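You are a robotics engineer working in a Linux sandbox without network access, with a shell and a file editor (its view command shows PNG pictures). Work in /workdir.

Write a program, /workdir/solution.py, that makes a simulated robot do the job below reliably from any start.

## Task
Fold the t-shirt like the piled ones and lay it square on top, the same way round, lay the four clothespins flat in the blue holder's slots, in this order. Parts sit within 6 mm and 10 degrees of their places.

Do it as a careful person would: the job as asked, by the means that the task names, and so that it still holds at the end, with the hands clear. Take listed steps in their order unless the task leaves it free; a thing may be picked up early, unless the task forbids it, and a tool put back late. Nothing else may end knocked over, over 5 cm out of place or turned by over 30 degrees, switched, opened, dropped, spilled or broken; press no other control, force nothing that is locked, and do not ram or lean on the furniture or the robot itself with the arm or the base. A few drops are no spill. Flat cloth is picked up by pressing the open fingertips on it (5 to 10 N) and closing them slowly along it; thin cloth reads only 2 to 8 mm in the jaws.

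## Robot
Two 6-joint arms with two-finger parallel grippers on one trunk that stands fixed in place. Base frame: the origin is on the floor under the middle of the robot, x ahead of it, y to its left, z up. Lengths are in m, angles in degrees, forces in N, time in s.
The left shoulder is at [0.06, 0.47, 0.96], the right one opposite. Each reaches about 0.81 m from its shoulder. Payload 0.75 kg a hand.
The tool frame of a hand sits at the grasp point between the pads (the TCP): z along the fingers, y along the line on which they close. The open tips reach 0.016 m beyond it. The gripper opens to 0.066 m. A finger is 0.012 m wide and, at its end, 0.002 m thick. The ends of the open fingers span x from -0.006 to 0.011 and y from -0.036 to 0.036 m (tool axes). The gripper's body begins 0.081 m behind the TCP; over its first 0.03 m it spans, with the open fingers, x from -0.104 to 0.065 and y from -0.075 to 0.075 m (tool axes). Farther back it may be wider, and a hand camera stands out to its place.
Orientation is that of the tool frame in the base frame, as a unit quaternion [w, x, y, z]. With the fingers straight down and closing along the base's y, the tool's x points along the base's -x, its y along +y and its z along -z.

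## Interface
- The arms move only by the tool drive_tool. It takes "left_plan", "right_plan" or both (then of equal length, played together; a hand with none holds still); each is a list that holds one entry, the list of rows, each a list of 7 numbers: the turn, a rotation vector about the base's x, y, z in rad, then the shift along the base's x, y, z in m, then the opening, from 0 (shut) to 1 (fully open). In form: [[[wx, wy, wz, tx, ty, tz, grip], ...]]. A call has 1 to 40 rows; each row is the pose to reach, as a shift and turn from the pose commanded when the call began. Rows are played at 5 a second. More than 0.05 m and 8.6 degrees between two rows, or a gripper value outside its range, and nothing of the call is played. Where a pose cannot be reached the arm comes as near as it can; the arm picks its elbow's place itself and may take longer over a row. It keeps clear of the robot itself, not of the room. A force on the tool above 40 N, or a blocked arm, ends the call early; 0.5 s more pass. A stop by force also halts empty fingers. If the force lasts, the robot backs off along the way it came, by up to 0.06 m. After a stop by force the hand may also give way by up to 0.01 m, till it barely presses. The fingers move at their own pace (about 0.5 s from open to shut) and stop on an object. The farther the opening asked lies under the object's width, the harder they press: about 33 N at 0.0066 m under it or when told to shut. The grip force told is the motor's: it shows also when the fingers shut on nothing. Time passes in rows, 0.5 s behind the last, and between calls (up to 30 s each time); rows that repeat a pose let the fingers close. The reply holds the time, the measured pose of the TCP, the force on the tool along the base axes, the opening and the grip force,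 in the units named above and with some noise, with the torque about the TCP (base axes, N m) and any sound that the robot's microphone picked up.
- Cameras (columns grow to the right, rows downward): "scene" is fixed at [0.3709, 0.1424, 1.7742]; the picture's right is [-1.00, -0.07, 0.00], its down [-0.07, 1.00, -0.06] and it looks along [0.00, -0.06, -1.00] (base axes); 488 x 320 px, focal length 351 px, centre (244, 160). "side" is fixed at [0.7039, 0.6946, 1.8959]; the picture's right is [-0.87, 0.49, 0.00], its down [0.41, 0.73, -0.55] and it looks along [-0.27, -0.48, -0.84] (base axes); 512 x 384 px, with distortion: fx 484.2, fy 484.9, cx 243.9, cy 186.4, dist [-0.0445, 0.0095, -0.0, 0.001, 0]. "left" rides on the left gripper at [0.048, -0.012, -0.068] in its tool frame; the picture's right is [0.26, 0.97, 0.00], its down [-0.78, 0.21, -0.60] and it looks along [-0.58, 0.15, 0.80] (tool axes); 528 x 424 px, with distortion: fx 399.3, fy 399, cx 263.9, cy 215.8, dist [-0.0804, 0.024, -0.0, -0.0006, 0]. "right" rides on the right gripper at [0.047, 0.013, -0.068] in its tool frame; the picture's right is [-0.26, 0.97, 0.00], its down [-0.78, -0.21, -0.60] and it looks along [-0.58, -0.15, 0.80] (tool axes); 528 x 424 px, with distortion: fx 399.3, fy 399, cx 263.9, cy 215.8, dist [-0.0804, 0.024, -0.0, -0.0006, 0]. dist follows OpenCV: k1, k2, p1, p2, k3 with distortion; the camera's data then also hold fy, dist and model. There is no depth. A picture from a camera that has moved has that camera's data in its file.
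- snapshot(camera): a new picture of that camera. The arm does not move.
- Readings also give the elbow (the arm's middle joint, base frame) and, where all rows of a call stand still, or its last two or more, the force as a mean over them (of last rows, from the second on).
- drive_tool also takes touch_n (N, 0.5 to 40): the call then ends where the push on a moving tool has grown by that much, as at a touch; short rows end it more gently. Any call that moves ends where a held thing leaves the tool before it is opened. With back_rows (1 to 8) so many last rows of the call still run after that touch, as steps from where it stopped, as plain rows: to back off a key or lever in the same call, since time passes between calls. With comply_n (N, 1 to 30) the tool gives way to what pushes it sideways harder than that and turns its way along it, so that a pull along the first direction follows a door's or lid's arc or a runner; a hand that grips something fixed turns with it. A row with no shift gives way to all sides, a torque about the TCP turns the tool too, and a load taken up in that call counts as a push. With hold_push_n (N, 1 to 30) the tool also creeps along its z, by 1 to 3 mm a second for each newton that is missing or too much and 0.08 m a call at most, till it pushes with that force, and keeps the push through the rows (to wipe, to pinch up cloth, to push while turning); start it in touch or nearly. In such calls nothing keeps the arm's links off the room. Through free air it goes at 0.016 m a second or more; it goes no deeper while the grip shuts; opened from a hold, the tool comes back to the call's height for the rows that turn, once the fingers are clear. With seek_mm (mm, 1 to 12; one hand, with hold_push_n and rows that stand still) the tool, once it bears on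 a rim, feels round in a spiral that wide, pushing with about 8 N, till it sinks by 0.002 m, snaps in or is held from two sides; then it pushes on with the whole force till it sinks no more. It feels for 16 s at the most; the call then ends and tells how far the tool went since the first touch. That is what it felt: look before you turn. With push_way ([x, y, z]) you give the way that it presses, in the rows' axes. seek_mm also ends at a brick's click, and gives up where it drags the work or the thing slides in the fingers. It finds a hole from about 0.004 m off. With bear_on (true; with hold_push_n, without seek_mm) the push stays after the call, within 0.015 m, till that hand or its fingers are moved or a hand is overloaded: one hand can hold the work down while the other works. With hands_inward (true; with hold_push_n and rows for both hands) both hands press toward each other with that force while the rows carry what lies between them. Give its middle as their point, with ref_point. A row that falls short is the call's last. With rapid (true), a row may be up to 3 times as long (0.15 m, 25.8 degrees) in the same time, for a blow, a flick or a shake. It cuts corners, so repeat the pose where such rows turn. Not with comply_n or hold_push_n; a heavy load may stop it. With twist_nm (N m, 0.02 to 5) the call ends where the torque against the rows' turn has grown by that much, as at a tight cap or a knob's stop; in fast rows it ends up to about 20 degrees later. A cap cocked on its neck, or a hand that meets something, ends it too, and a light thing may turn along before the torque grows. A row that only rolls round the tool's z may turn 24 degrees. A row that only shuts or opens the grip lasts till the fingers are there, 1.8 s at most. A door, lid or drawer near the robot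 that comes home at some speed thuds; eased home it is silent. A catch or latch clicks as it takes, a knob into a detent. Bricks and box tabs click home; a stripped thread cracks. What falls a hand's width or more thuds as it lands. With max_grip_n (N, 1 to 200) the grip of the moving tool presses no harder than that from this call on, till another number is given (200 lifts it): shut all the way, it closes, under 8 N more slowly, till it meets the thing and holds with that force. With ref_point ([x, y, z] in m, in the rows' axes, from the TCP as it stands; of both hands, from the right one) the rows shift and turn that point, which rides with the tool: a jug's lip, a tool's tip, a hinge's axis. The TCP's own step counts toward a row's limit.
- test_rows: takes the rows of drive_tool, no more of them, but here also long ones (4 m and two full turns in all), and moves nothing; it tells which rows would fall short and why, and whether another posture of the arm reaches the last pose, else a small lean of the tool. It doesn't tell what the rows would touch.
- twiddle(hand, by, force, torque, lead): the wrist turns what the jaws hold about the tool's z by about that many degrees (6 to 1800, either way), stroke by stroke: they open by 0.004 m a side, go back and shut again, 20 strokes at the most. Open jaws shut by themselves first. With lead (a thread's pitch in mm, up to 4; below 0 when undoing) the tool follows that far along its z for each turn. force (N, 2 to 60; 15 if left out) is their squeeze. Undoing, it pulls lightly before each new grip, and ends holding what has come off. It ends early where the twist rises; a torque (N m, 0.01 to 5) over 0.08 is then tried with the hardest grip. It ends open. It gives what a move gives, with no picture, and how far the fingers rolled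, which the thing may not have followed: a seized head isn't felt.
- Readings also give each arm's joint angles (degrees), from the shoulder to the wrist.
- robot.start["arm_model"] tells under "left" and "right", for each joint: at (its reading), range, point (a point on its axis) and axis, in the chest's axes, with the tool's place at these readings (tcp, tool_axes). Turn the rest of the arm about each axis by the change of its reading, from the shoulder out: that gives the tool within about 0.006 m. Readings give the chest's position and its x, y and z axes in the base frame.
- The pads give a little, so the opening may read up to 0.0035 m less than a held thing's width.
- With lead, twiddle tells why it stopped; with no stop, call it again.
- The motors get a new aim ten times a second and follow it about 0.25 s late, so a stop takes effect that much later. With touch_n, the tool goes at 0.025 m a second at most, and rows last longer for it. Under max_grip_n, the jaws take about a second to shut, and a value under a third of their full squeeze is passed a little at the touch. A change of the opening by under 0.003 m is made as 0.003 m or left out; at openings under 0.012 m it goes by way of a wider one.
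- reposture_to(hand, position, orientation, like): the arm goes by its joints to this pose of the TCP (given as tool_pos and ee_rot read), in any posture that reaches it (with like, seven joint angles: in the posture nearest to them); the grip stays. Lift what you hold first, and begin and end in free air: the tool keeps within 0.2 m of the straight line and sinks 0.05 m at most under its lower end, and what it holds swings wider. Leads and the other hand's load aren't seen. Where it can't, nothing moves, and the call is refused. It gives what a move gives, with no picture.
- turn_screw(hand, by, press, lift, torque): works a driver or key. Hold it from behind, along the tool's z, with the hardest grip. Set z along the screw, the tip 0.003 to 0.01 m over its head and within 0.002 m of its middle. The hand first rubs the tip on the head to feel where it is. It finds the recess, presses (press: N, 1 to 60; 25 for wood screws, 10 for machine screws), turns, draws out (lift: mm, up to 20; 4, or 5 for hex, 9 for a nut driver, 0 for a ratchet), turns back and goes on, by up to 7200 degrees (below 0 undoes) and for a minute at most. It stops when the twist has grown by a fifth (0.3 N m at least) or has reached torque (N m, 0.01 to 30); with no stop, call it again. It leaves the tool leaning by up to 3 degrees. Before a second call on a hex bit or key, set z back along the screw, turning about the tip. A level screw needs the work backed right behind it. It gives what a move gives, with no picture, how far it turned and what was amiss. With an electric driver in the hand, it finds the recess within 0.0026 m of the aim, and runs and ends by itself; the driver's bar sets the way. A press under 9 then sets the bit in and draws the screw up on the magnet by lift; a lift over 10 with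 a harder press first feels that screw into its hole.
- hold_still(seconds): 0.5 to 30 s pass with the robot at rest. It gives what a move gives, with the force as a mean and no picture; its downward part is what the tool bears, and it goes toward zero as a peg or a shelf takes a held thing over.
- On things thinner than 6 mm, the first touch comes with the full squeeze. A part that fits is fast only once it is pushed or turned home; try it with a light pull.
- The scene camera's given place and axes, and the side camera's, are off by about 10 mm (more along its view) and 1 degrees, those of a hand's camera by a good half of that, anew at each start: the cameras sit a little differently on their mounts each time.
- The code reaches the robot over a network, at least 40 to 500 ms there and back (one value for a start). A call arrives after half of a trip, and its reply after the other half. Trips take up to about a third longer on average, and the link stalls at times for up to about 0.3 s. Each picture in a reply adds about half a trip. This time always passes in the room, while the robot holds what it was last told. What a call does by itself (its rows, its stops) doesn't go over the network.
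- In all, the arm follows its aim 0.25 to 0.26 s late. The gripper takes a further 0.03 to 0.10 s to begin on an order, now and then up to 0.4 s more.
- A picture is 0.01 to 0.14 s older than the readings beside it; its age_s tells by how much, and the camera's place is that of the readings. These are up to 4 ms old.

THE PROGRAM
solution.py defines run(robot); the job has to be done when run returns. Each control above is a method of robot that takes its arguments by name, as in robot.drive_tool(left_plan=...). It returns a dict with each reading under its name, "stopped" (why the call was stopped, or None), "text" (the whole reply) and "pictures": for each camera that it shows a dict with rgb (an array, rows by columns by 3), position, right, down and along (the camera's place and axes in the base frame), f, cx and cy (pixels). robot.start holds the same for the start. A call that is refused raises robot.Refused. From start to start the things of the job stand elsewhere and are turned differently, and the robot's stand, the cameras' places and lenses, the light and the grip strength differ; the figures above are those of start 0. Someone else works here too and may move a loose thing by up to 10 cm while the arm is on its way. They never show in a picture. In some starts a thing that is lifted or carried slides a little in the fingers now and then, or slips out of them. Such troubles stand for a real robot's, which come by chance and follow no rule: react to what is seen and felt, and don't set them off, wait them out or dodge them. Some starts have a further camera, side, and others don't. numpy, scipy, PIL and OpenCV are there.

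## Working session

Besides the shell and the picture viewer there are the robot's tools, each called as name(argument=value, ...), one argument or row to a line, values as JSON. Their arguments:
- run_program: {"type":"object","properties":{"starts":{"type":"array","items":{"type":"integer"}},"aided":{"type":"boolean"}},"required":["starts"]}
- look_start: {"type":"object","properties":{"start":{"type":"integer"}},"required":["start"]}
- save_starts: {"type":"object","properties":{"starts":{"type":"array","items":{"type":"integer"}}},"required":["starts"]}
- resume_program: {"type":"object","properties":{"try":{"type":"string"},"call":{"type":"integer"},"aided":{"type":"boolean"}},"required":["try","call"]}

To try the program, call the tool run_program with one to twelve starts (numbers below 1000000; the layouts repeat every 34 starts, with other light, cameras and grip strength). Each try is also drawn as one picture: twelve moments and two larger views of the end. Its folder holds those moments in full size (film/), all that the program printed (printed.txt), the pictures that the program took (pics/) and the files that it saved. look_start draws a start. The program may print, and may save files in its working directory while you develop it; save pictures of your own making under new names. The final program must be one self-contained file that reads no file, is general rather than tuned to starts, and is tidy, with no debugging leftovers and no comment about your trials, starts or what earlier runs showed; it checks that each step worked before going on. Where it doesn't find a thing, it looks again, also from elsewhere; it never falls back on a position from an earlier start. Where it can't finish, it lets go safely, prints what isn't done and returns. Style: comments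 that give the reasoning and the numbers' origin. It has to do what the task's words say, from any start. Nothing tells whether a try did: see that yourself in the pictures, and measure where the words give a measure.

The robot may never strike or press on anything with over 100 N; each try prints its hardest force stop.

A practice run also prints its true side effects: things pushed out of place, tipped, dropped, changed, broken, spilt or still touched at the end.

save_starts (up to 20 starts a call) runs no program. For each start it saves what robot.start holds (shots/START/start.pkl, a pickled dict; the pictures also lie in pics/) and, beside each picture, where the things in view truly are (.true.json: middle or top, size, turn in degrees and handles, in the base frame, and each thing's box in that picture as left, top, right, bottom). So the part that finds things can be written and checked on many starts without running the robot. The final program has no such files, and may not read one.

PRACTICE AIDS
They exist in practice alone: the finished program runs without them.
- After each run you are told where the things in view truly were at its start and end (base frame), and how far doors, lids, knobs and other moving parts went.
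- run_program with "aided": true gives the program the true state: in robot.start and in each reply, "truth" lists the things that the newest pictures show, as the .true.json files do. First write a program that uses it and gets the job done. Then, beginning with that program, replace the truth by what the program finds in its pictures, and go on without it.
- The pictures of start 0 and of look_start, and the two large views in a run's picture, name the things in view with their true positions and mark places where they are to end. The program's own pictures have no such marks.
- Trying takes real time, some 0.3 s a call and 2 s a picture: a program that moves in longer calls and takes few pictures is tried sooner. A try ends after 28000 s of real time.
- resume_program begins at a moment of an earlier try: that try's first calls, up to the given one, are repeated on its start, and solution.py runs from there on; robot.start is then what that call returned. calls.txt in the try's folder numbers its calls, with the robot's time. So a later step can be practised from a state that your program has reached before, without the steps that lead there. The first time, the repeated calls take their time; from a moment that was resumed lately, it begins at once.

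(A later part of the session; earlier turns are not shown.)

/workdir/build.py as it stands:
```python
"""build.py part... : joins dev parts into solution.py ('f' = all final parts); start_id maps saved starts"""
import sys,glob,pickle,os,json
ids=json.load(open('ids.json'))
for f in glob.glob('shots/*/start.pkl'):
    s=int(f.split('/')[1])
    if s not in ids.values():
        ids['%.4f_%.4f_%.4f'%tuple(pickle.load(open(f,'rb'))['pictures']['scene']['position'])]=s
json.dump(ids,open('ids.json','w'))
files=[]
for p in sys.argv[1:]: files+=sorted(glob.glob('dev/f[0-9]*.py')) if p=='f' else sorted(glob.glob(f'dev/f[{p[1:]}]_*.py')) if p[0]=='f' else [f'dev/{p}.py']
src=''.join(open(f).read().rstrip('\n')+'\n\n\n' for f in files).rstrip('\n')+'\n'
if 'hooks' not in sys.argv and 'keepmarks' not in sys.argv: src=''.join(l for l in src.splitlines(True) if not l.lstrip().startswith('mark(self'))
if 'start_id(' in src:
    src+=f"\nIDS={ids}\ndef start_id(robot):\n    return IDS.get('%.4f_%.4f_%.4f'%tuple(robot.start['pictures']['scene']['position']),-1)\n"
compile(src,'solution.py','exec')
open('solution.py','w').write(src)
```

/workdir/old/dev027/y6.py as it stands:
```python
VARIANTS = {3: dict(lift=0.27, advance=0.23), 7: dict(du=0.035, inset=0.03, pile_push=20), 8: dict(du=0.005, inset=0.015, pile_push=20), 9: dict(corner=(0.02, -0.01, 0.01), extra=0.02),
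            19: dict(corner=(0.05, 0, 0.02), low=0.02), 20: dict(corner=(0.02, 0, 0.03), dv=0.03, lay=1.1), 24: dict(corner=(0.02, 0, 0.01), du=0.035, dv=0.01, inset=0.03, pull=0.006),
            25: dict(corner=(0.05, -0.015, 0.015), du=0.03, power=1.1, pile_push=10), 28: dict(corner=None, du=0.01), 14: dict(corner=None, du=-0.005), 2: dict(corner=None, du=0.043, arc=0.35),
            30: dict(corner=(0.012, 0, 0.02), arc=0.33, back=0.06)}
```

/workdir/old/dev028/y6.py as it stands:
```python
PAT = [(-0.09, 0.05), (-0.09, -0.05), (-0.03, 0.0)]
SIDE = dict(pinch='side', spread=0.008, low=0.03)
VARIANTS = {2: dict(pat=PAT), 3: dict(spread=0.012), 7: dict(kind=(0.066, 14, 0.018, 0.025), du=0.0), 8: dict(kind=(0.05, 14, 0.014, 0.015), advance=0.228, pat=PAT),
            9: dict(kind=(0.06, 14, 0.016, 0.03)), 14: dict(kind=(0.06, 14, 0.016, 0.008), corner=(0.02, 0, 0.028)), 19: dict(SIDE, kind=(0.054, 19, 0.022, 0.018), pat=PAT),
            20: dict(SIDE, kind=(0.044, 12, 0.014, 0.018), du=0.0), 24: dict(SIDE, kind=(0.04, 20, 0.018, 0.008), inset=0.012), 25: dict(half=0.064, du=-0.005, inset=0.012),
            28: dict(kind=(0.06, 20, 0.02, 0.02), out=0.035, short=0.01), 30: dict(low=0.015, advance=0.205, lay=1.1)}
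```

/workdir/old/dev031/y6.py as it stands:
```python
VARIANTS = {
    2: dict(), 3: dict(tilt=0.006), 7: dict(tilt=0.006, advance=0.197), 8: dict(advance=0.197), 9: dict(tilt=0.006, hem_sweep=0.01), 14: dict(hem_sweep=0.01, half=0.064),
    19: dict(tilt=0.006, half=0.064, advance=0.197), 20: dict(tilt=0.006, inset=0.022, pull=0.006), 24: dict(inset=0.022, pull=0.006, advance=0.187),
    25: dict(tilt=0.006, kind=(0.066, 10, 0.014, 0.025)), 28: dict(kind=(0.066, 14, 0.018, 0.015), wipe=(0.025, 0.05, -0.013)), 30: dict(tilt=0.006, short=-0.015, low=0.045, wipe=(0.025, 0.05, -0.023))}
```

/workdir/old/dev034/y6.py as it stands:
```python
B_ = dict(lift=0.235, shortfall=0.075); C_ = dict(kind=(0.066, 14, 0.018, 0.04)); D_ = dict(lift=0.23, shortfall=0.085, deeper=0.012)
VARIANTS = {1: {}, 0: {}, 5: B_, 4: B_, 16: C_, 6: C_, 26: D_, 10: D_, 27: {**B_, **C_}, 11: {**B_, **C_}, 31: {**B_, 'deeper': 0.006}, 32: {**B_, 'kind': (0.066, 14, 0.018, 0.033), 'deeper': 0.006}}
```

```bash
cd /workdir && python3 build.py f dbg hooks y6
```

```text
(no output)
```

run_program(
  starts=[1,0,26,10,5,27,13,15,21,22,23,4],
  aided=true,
)

```text
start 1: the program ran to its end; ended at 532 s after 317 calls; force stops 0; side effects: none; picture: runs/035_start1/film.png
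truly, at the start (base frame, m): orange t-shirt middle [0.561, 0.237, 0.742], its own corners (two of the hem, then the upper outer ends) [[0.328, 0.073, 0.742], [0.331, 0.406, 0.742], [0.679, 0.488, 0.743], [0.673, -0.017, 0.743]], the middle of its top edge [0.764, 0.235, 0.742], 100% lying open; blue holder middle [0.384, -0.305, 0.746], turned -81.0 degrees; clothespin middle [0.339, -0.029, 0.748], turned 104.0 degrees; clothespin middle [0.297, -0.139, 0.748], turned -79.0 degrees; clothespin middle [0.369, -0.146, 0.748], turned 60.0 degrees; clothespin middle [0.422, -0.015, 0.748], turned -81.0 degrees; folded orange t-shirt middle [0.612, -0.222, 0.771], turned -100.0 degrees; folded orange t-shirt middle [0.622, -0.224, 0.75], turned -103.0 degrees
truly, at the end (base frame, m): orange t-shirt middle [0.598, -0.214, 0.795], its own corners (two of the hem, then the upper outer ends) [[0.709, -0.189, 0.809], [0.669, -0.294, 0.798], [0.616, -0.166, 0.8], [0.596, -0.246, 0.796]], the middle of its top edge [0.69, -0.236, 0.791], 27% lying open; blue holder middle [0.384, -0.305, 0.746], turned -81.0 degrees; clothespin middle [0.339, -0.029, 0.748], turned 104.0 degrees; clothespin middle [0.297, -0.139, 0.748], turned -79.0 degrees; clothespin middle [0.339, -0.17, 0.748], turned 91.0 degrees; clothespin middle [0.514, -0.345, 0.748], turned -179.0 degrees

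start 0: the program ran to its end; ended at 524 s after 314 calls; force stops 0; side effects: none; picture: runs/035_start0/film.png
truly, at the start (base frame, m): orange t-shirt middle [0.581, 0.391, 0.742], its own corners (two of the hem, then the upper outer ends) [[0.353, 0.22, 0.742], [0.346, 0.553, 0.742], [0.691, 0.646, 0.743], [0.701, 0.141, 0.743]], the middle of its top edge [0.784, 0.395, 0.742], 100% lying open; blue holder middle [0.405, -0.156, 0.746], turned -85.0 degrees; clothespin middle [0.363, -0.016, 0.748], turned 87.0 degrees; clothespin middle [0.309, -0.093, 0.748], turned 89.0 degrees; clothespin middle [0.469, -0.035, 0.748], turned 138.0 degrees; clothespin middle [0.467, 0.111, 0.748], turned -178.0 degrees; folded orange t-shirt middle [0.677, -0.062, 0.771], turned -59.0 degrees; folded orange t-shirt middle [0.682, -0.057, 0.75], turned -61.0 degrees
truly, at the end (base frame, m): orange t-shirt middle [0.673, -0.061, 0.793], its own corners (two of the hem, then the upper outer ends) [[0.748, 0.041, 0.802], [0.779, -0.044, 0.791], [0.665, -0.015, 0.802], [0.714, -0.085, 0.791]], the middle of its top edge [0.759, -0.014, 0.787], 28% lying open; blue holder middle [0.405, -0.156, 0.746], turned -85.0 degrees; clothespin middle [0.363, -0.016, 0.748], turned 87.0 degrees; clothespin middle [0.309, -0.093, 0.748], turned 89.0 degrees; clothespin middle [0.479, -0.004, 0.748], turned 178.0 degrees; clothespin middle [0.403, -0.024, 0.748], turned 88.0 degrees

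start 26: the program ran to its end; ended at 533 s after 311 calls; force stops 0; side effects: none; picture: runs/035_start26/film.png
truly, at the start (base frame, m): orange t-shirt middle [0.522, 0.363, 0.742], its own corners (two of the hem, then the upper outer ends) [[0.286, 0.203, 0.742], [0.296, 0.536, 0.742], [0.644, 0.612, 0.743], [0.629, 0.107, 0.743]], the middle of its top edge [0.725, 0.357, 0.742], 100% lying open; blue holder middle [0.332, -0.146, 0.746], turned -61.0 degrees; clothespin middle [0.282, 0.009, 0.748], turned 88.0 degrees; clothespin middle [0.331, 0.058, 0.748], turned -101.0 degrees; clothespin middle [0.4, 0.04, 0.748], turned 82.0 degrees; clothespin middle [0.454, -0.026, 0.748], turned -94.0 degrees; folded orange t-shirt middle [0.632, -0.071, 0.771], turned -64.0 degrees; folded orange t-shirt middle [0.639, -0.065, 0.75], turned -67.0 degrees
truly, at the end (base frame, m): orange t-shirt middle [0.623, -0.072, 0.793], its own corners (two of the hem, then the upper outer ends) [[0.675, 0.05, 0.794], [0.736, -0.071, 0.798], [0.604, -0.025, 0.804], [0.657, -0.11, 0.79]], the middle of its top edge [0.711, -0.026, 0.787], 29% lying open; blue holder middle [0.332, -0.146, 0.746], turned -61.0 degrees; clothespin middle [0.268, -0.05, 0.748], turned 90.0 degrees; clothespin middle [0.353, -0.031, 0.748], turned -179.0 degrees; clothespin middle [0.438, -0.189, 0.748], turned 91.0 degrees; clothespin middle [0.454, -0.026, 0.748], turned -94.0 degrees; mustard pot middle [0.347, 0.729, 0.757], turned 90.0 degrees; pepper pot middle [0.307, 0.784, 0.768], turned 90.0 degrees; salt pot middle [0.382, 0.784, 0.768], turned 90.0 degrees

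start 10: the program ran to its end; ended at 542 s after 297 calls; force stops 0; side effects: none; picture: runs/035_start10/film.png
truly, at the start (base frame, m): orange t-shirt middle [0.51, 0.231, 0.742], its own corners (two of the hem, then the upper outer ends) [[0.274, 0.07, 0.742], [0.283, 0.403, 0.742], [0.632, 0.48, 0.743], [0.618, -0.024, 0.743]], the middle of its top edge [0.713, 0.226, 0.742], 100% lying open; blue holder middle [0.278, -0.307, 0.746], turned -85.0 degrees; clothespin middle [0.244, -0.088, 0.748], turned 73.0 degrees; clothespin middle [0.291, -0.169, 0.748], turned -90.0 degrees; clothespin middle [0.39, -0.088, 0.748], turned -34.0 degrees; clothespin middle [0.373, -0.224, 0.748], turned -102.0 degrees; folded orange t-shirt middle [0.584, -0.192, 0.771], turned -73.0 degrees; folded orange t-shirt middle [0.593, -0.18, 0.75], turned -76.0 degrees
truly, at the end (base frame, m): orange t-shirt middle [0.564, -0.192, 0.793], its own corners (two of the hem, then the upper outer ends) [[0.662, -0.111, 0.797], [0.672, -0.21, 0.802], [0.543, -0.161, 0.791], [0.541, -0.224, 0.787]], the middle of its top edge [0.645, -0.16, 0.787], 30% lying open; blue holder middle [0.278, -0.307, 0.746], turned -85.0 degrees; clothespin middle [0.244, -0.088, 0.748], turned 73.0 degrees; clothespin middle [0.291, -0.169, 0.748], turned -90.0 degrees; clothespin middle [0.393, -0.023, 0.748], turned 1.0 degrees; clothespin middle [0.373, -0.224, 0.748], turned -102.0 degrees; salt pot middle [0.332, 0.634, 0.768], turned 90.0 degrees; egg spoon middle [0.295, 0.734, 0.748], turned -92.0 degrees; egg cup middle [0.331, 0.797, 0.758], turned 90.0 degrees; egg cup middle [0.259, 0.797, 0.758], turned 90.0 degrees; breakfast tray middle [0.497,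 0.783, 0.751], turned -90.0 degrees

start 5: the program ran to its end; ended at 695 s after 326 calls; force stops 0; side effects: none; picture: runs/035_start5/film.png
truly, at the start (base frame, m): orange t-shirt middle [0.527, 0.249, 0.742], its own corners (two of the hem, then the upper outer ends) [[0.328, 0.045, 0.742], [0.27, 0.373, 0.742], [0.596, 0.518, 0.743], [0.684, 0.02, 0.743]], the middle of its top edge [0.727, 0.284, 0.742], 100% lying open; blue holder middle [0.29, -0.233, 0.746], turned -84.0 degrees; clothespin middle [0.252, -0.077, 0.748], turned 89.0 degrees; clothespin middle [0.294, -0.081, 0.748], turned -91.0 degrees; clothespin middle [0.455, -0.009, 0.748], turned 78.0 degrees; clothespin middle [0.369, 0.004, 0.748], turned -123.0 degrees; folded orange t-shirt middle [0.587, -0.187, 0.771], turned -95.0 degrees; folded orange t-shirt middle [0.597, -0.189, 0.75], turned -98.0 degrees
truly, at the end (base frame, m): orange t-shirt middle [0.579, -0.178, 0.794], its own corners (two of the hem, then the upper outer ends) [[0.678, -0.124, 0.795], [0.662, -0.236, 0.797], [0.59, -0.118, 0.802], [0.578, -0.231, 0.792]], the middle of its top edge [0.673, -0.198, 0.797], 27% lying open; blue holder middle [0.29, -0.233, 0.746], turned -84.0 degrees; clothespin middle [0.252, -0.077, 0.748], turned 89.0 degrees; clothespin middle [0.294, -0.081, 0.748], turned -91.0 degrees; clothespin middle [0.338, -0.097, 0.748], turned 89.0 degrees; clothespin middle [0.269, -0.007, 0.748], turned 179.0 degrees; mustard pot middle [0.297, 0.629, 0.757], turned 90.0 degrees; salt pot middle [0.332, 0.684, 0.768], turned 90.0 degrees; pepper pot middle [0.257, 0.684, 0.768], turned 90.0 degrees; egg spoon middle [0.295, 0.735, 0.748], turned -88.0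 degrees; egg spoon middle [0.295, 0.784, 0.748], turned -92.0 degrees

start 27: the program ran to its end; ended at 535 s after 317 calls; force stops 0; side effects: none; picture: runs/035_start27/film.png
truly, at the start (base frame, m): orange t-shirt middle [0.518, 0.301, 0.742], its own corners (two of the hem, then the upper outer ends) [[0.287, 0.134, 0.742], [0.287, 0.467, 0.742], [0.633, 0.553, 0.743], [0.633, 0.048, 0.743]], the middle of its top edge [0.721, 0.301, 0.742], 100% lying open; blue holder middle [0.346, -0.193, 0.746], turned -86.0 degrees; clothespin middle [0.293, 0.006, 0.748], turned -114.0 degrees; clothespin middle [0.348, -0.001, 0.748], turned -88.0 degrees; clothespin middle [0.393, -0.052, 0.748], turned 93.0 degrees; clothespin middle [0.434, 0.062, 0.748], turned 169.0 degrees; folded orange t-shirt middle [0.543, -0.142, 0.771], turned -89.0 degrees; folded orange t-shirt middle [0.553, -0.139, 0.75], turned -92.0 degrees
truly, at the end (base frame, m): orange t-shirt middle [0.522, -0.109, 0.794], its own corners (two of the hem, then the upper outer ends) [[0.635, -0.078, 0.795], [0.623, -0.154, 0.807], [0.524, -0.059, 0.798], [0.503, -0.137, 0.787]], the middle of its top edge [0.615, -0.121, 0.789], 28% lying open; blue holder middle [0.346, -0.193, 0.746], turned -86.0 degrees; clothespin middle [0.278, -0.031, 0.748], turned -178.0 degrees; clothespin middle [0.277, 0.007, 0.748], turned -178.0 degrees; clothespin middle [0.393, -0.052, 0.748], turned 93.0 degrees; clothespin middle [0.303, -0.074, 0.748], turned -176.0 degrees; mustard pot middle [0.347, 0.679, 0.757], turned 90.0 degrees; pepper pot middle [0.307, 0.734, 0.768], turned 90.0 degrees; salt pot middle [0.382, 0.734, 0.768], turned 90.0 degrees; egg spoon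 middle [0.345, 0.785, 0.748], turned -88.0 degrees; egg spoon middle [0.345, 0.834, 0.748], turned -92.0 degrees

start 13: the program ran to its end; ended at 515 s after 314 calls; force stops 0; side effects: none; picture: runs/035_start13/film.png
truly, at the start (base frame, m): orange t-shirt middle [0.523, 0.341, 0.742], its own corners (two of the hem, then the upper outer ends) [[0.304, 0.158, 0.742], [0.28, 0.49, 0.742], [0.619, 0.601, 0.743], [0.656, 0.097, 0.743]], the middle of its top edge [0.725, 0.356, 0.742], 100% lying open; blue holder middle [0.387, -0.207, 0.746], turned -80.0 degrees; clothespin middle [0.309, -0.103, 0.748], turned 175.0 degrees; clothespin middle [0.34, -0.002, 0.748], turned -93.0 degrees; clothespin middle [0.39, -0.031, 0.748], turned 102.0 degrees; clothespin middle [0.412, 0.081, 0.748], turned 58.0 degrees; folded orange t-shirt middle [0.621, -0.102, 0.771], turned -95.0 degrees; folded orange t-shirt middle [0.631, -0.104, 0.75], turned -98.0 degrees
truly, at the end (base frame, m): orange t-shirt middle [0.603, -0.091, 0.793], its own corners (two of the hem, then the upper outer ends) [[0.709, -0.084, 0.79], [0.692, -0.141, 0.796], [0.619, -0.037, 0.795], [0.609, -0.148, 0.791]], the middle of its top edge [0.703, -0.115, 0.787], 27% lying open; blue holder middle [0.387, -0.207, 0.746], turned -80.0 degrees; clothespin middle [0.309, -0.103, 0.748], turned 175.0 degrees; clothespin middle [0.326, -0.059, 0.748], turned 180.0 degrees; clothespin middle [0.39, -0.031, 0.748], turned 102.0 degrees; clothespin middle [0.271, -0.022, 0.748], turned -179.0 degrees; mustard pot middle [0.347, 0.679, 0.757], turned 90.0 degrees; pepper pot middle [0.307, 0.734, 0.768], turned 90.0 degrees; salt pot middle [0.382, 0.734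, 0.768], turned 90.0 degrees; egg spoon middle [0.344, 0.786, 0.748], turned -88.0 degrees; egg spoon middle [0.344, 0.834, 0.748], turned -92.0 degrees

start 15: the program ran to its end; ended at 790 s after 461 calls; force stops 0; side effects: none; picture: runs/035_start15/film.png
truly, at the start (base frame, m): orange t-shirt middle [0.549, 0.295, 0.742], its own corners (two of the hem, then the upper outer ends) [[0.315, 0.132, 0.742], [0.32, 0.465, 0.742], [0.667, 0.546, 0.743], [0.66, 0.041, 0.743]], the middle of its top edge [0.752, 0.292, 0.742], 100% lying open; blue holder middle [0.437, -0.204, 0.746], turned -100.0 degrees; clothespin middle [0.342, 0.063, 0.748], turned 102.0 degrees; clothespin middle [0.394, -0.045, 0.748], turned 105.0 degrees; clothespin middle [0.437, -0.048, 0.748], turned 88.0 degrees; clothespin middle [0.527, 0.018, 0.748], turned -104.0 degrees; folded orange t-shirt middle [0.699, -0.095, 0.771], turned -96.0 degrees; folded orange t-shirt middle [0.709, -0.098, 0.75], turned -99.0 degrees
truly, at the end (base frame, m): orange t-shirt middle [0.675, -0.075, 0.793], its own corners (two of the hem, then the upper outer ends) [[0.791, -0.061, 0.794], [0.757, -0.155, 0.797], [0.694, -0.025, 0.795], [0.671, -0.102, 0.786]], the middle of its top edge [0.771, -0.091, 0.787], 28% lying open; blue holder middle [0.437, -0.203, 0.746], turned -100.0 degrees; clothespin middle [0.429, -0.248, 0.754], turned -10.0 degrees; clothespin middle [0.44, -0.186, 0.754], turned -11.0 degrees; clothespin middle [0.446, -0.154, 0.754], turned -10.0 degrees; clothespin middle [0.434, -0.215, 0.754], turned 170.0 degrees; mustard pot middle [0.397, 0.679, 0.757], turned 90.0 degrees; pepper pot middle [0.357, 0.734, 0.768], turned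 90.0 degrees; salt pot middle [0.432, 0.734, 0.768], turned 90.0 degrees; egg spoon middle [0.395, 0.785, 0.748], turned -88.0 degrees; egg spoon middle [0.395, 0.834, 0.748], turned -92.0 degrees

start 21: the program ran to its end; ended at 565 s after 332 calls; force stops 0; side effects: none; picture: runs/035_start21/film.png
truly, at the start (base frame, m): orange t-shirt middle [0.518, 0.301, 0.742], its own corners (two of the hem, then the upper outer ends) [[0.287, 0.134, 0.742], [0.287, 0.467, 0.742], [0.633, 0.553, 0.743], [0.633, 0.048, 0.743]], the middle of its top edge [0.721, 0.301, 0.742], 100% lying open; blue holder middle [0.367, -0.195, 0.746], turned 74.0 degrees; clothespin middle [0.377, 0.065, 0.748], turned 108.0 degrees; clothespin middle [0.307, -0.052, 0.748], turned -87.0 degrees; clothespin middle [0.533, 0.001, 0.748], turned 165.0 degrees; clothespin middle [0.475, -0.085, 0.748], turned -86.0 degrees; folded orange t-shirt middle [0.641, -0.164, 0.771], turned -89.0 degrees; folded orange t-shirt middle [0.651, -0.16, 0.75], turned -92.0 degrees
truly, at the end (base frame, m): orange t-shirt middle [0.626, -0.162, 0.794], its own corners (two of the hem, then the upper outer ends) [[0.731, -0.154, 0.791], [0.724, -0.215, 0.798], [0.637, -0.111, 0.795], [0.643, -0.206, 0.791]], the middle of its top edge [0.703, -0.191, 0.787], 27% lying open; blue holder middle [0.367, -0.195, 0.746], turned 74.0 degrees; clothespin middle [0.377, -0.061, 0.748], turned 92.0 degrees; clothespin middle [0.307, -0.052, 0.748], turned -87.0 degrees; clothespin middle [0.409, -0.044, 0.748], turned 91.0 degrees; clothespin middle [0.447, -0.268, 0.748], turned -90.0 degrees; mustard pot middle [0.347, 0.679, 0.757], turned 90.0 degrees; pepper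 pot middle [0.307, 0.734, 0.768], turned 90.0 degrees; salt pot middle [0.382, 0.734, 0.768], turned 90.0 degrees; egg spoon middle [0.345, 0.785, 0.748], turned -88.0 degrees; egg spoon middle [0.345, 0.834, 0.748], turned -92.0 degrees

start 22: the program ran to its end; ended at 581 s after 356 calls; force stops 0; side effects: none; picture: runs/035_start22/film.png
truly, at the start (base frame, m): orange t-shirt middle [0.628, 0.284, 0.742], its own corners (two of the hem, then the upper outer ends) [[0.398, 0.116, 0.742], [0.395, 0.449, 0.742], [0.741, 0.537, 0.743], [0.745, 0.033, 0.743]], the middle of its top edge [0.831, 0.285, 0.742], 100% lying open; blue holder middle [0.412, -0.26, 0.746], turned -82.0 degrees; clothespin middle [0.439, -0.009, 0.748], turned -18.0 degrees; clothespin middle [0.336, -0.019, 0.748], turned 60.0 degrees; clothespin middle [0.432, -0.123, 0.748], turned 104.0 degrees; clothespin middle [0.486, -0.112, 0.748], turned -107.0 degrees; folded orange t-shirt middle [0.644, -0.201, 0.771], turned -88.0 degrees; folded orange t-shirt middle [0.654, -0.196, 0.75], turned -91.0 degrees
truly, at the end (base frame, m): orange t-shirt middle [0.628, -0.201, 0.793], its own corners (two of the hem, then the upper outer ends) [[0.723, -0.158, 0.793], [0.718, -0.252, 0.791], [0.644, -0.172, 0.791], [0.632, -0.222, 0.79]], the middle of its top edge [0.728, -0.206, 0.789], 27% lying open; blue holder middle [0.412, -0.26, 0.746], turned -82.0 degrees; clothespin middle [0.333, -0.116, 0.748], turned 91.0 degrees; clothespin middle [0.336, -0.019, 0.748], turned 60.0 degrees; clothespin middle [0.392, -0.033, 0.748], turned 89.0 degrees; clothespin middle [0.371, -0.134, 0.748], turned -90.0 degrees; mustard pot middle [0.397, 0.629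, 0.757], turned 90.0 degrees; pepper pot middle [0.357, 0.684, 0.768], turned 90.0 degrees; salt pot middle [0.432, 0.684, 0.768], turned 90.0 degrees; egg spoon middle [0.395, 0.735, 0.748], turned -88.0 degrees; egg spoon middle [0.395, 0.784, 0.748], turned -92.0 degrees

start 23: the program ran to its end; ended at 570 s after 321 calls; force stops 0; side effects: none; picture: runs/035_start23/film.png
truly, at the start (base frame, m): orange t-shirt middle [0.568, 0.251, 0.742], its own corners (two of the hem, then the upper outer ends) [[0.336, 0.084, 0.742], [0.336, 0.417, 0.742], [0.683, 0.503, 0.743], [0.683, -0.002, 0.743]], the middle of its top edge [0.771, 0.251, 0.742], 100% lying open; blue holder middle [0.399, -0.245, 0.746], turned 22.0 degrees; clothespin middle [0.327, -0.073, 0.748], turned 85.0 degrees; clothespin middle [0.38, -0.065, 0.748], turned -83.0 degrees; clothespin middle [0.442, -0.002, 0.748], turned 71.0 degrees; clothespin middle [0.525, 0.024, 0.748], turned 168.0 degrees; folded orange t-shirt middle [0.65, -0.211, 0.771], turned -85.0 degrees; folded orange t-shirt middle [0.662, -0.204, 0.75], turned -88.0 degrees
truly, at the end (base frame, m): orange t-shirt middle [0.622, -0.215, 0.793], its own corners (two of the hem, then the upper outer ends) [[0.734, -0.158, 0.809], [0.734, -0.254, 0.8], [0.62, -0.176, 0.794], [0.61, -0.257, 0.787]], the middle of its top edge [0.708, -0.214, 0.788], 29% lying open; blue holder middle [0.399, -0.245, 0.746], turned 22.0 degrees; clothespin middle [0.327, -0.073, 0.748], turned 85.0 degrees; clothespin middle [0.38, -0.065, 0.748], turned -83.0 degrees; clothespin middle [0.344, -0.14, 0.748], turned 3.0 degrees; clothespin middle [0.331, -0.003, 0.748], turned -180.0 degrees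; mustard pot middle [0.397, 0.629, 0.757], turned 90.0 degrees; pepper pot middle [0.357, 0.684, 0.768], turned 90.0 degrees; egg spoon middle [0.394, 0.736, 0.748], turned -88.0 degrees

start 4: the program ran to its end; ended at 651 s after 339 calls; force stops 0; side effects: none; picture: runs/035_start4/film.png
truly, at the start (base frame, m): orange t-shirt middle [0.58, 0.223, 0.742], its own corners (two of the hem, then the upper outer ends) [[0.338, 0.072, 0.742], [0.36, 0.404, 0.742], [0.711, 0.467, 0.743], [0.678, -0.037, 0.743]], the middle of its top edge [0.782, 0.209, 0.742], 100% lying open; blue holder middle [0.375, -0.303, 0.746], turned -95.0 degrees; clothespin middle [0.343, -0.095, 0.748], turned 103.0 degrees; clothespin middle [0.403, -0.045, 0.748], turned -66.0 degrees; clothespin middle [0.42, -0.161, 0.748], turned -99.0 degrees; clothespin middle [0.466, -0.215, 0.748], turned -87.0 degrees; folded orange t-shirt middle [0.614, -0.224, 0.771], turned -90.0 degrees; folded orange t-shirt middle [0.624, -0.221, 0.75], turned -92.0 degrees
truly, at the end (base frame, m): orange t-shirt middle [0.59, -0.229, 0.795], its own corners (two of the hem, then the upper outer ends) [[0.691, -0.209, 0.791], [0.694, -0.272, 0.795], [0.594, -0.177, 0.796], [0.593, -0.271, 0.802]], the middle of its top edge [0.686, -0.237, 0.787], 26% lying open; blue holder middle [0.375, -0.303, 0.746], turned -95.0 degrees; clothespin middle [0.343, -0.095, 0.748], turned 103.0 degrees; clothespin middle [0.348, 0.0, 0.748], turned 180.0 degrees; clothespin middle [0.326, -0.201, 0.748], turned 179.0 degrees; clothespin middle [0.52, -0.35, 0.748], turned 179.0 degrees; mustard pot middle [0.397, 0.579, 0.757], turned 90.0 degrees; pepper pot middle [0.357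, 0.634, 0.768], turned 90.0 degrees; salt pot middle [0.432, 0.634, 0.768], turned 90.0 degrees; egg spoon middle [0.395, 0.685, 0.748], turned -88.0 degrees; egg spoon middle [0.395, 0.734, 0.748], turned -92.0 degrees; egg cup middle [0.359, 0.797, 0.758], turned 90.0 degrees; egg cup middle [0.431, 0.797, 0.758], turned 90.0 degrees
```

```bash
cd /workdir; ls; ls runs | tail -15; cat dev/y6.py; wc -l dev/f*.py
```

```text
build.py
chain.py
crop.py
dev
ev.py
falsepins.py
hung.py
ids.json
laid.py
lay.py
layouts.txt
log.txt
m.py
m1.txt
m2.txt
mock.py
mockall.sh
mont.py
moves.py
off.py
old
pics
pinstat.py
prepick.py
rect.py
runs
shots
show.py
showfalse.py
solution.py
start0
sum.sh
t.py
t2.py
034_start32
034_start4
034_start5
035_start0
035_start1
035_start10
035_start13
035_start15
035_start21
035_start22
035_start23
035_start26
035_start27
035_start4
035_start5
A_ = dict(PINS=False); B_ = dict(PINS=False, BUNDLE_PINCH=Pinch(FULL_GAP, 14, 0.018, 0.033), BITE=0.037)
VARIANTS = {1: A_, 0: A_, 26: A_, 10: A_, 5: A_, 27: A_, 13: A_, 15: {}, 21: B_, 22: B_, 23: B_, 4: B_}
  146 dev/f1_geom.py
  160 dev/f2_cam.py
  246 dev/f3_arm.py
   43 dev/f4_calib.py
  144 dev/f5_find.py
   81 dev/f6_survey.py
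  452 dev/f7_cloth.py
  191 dev/f8_pins.py
   32 dev/f9_run.py
 1495 total
```

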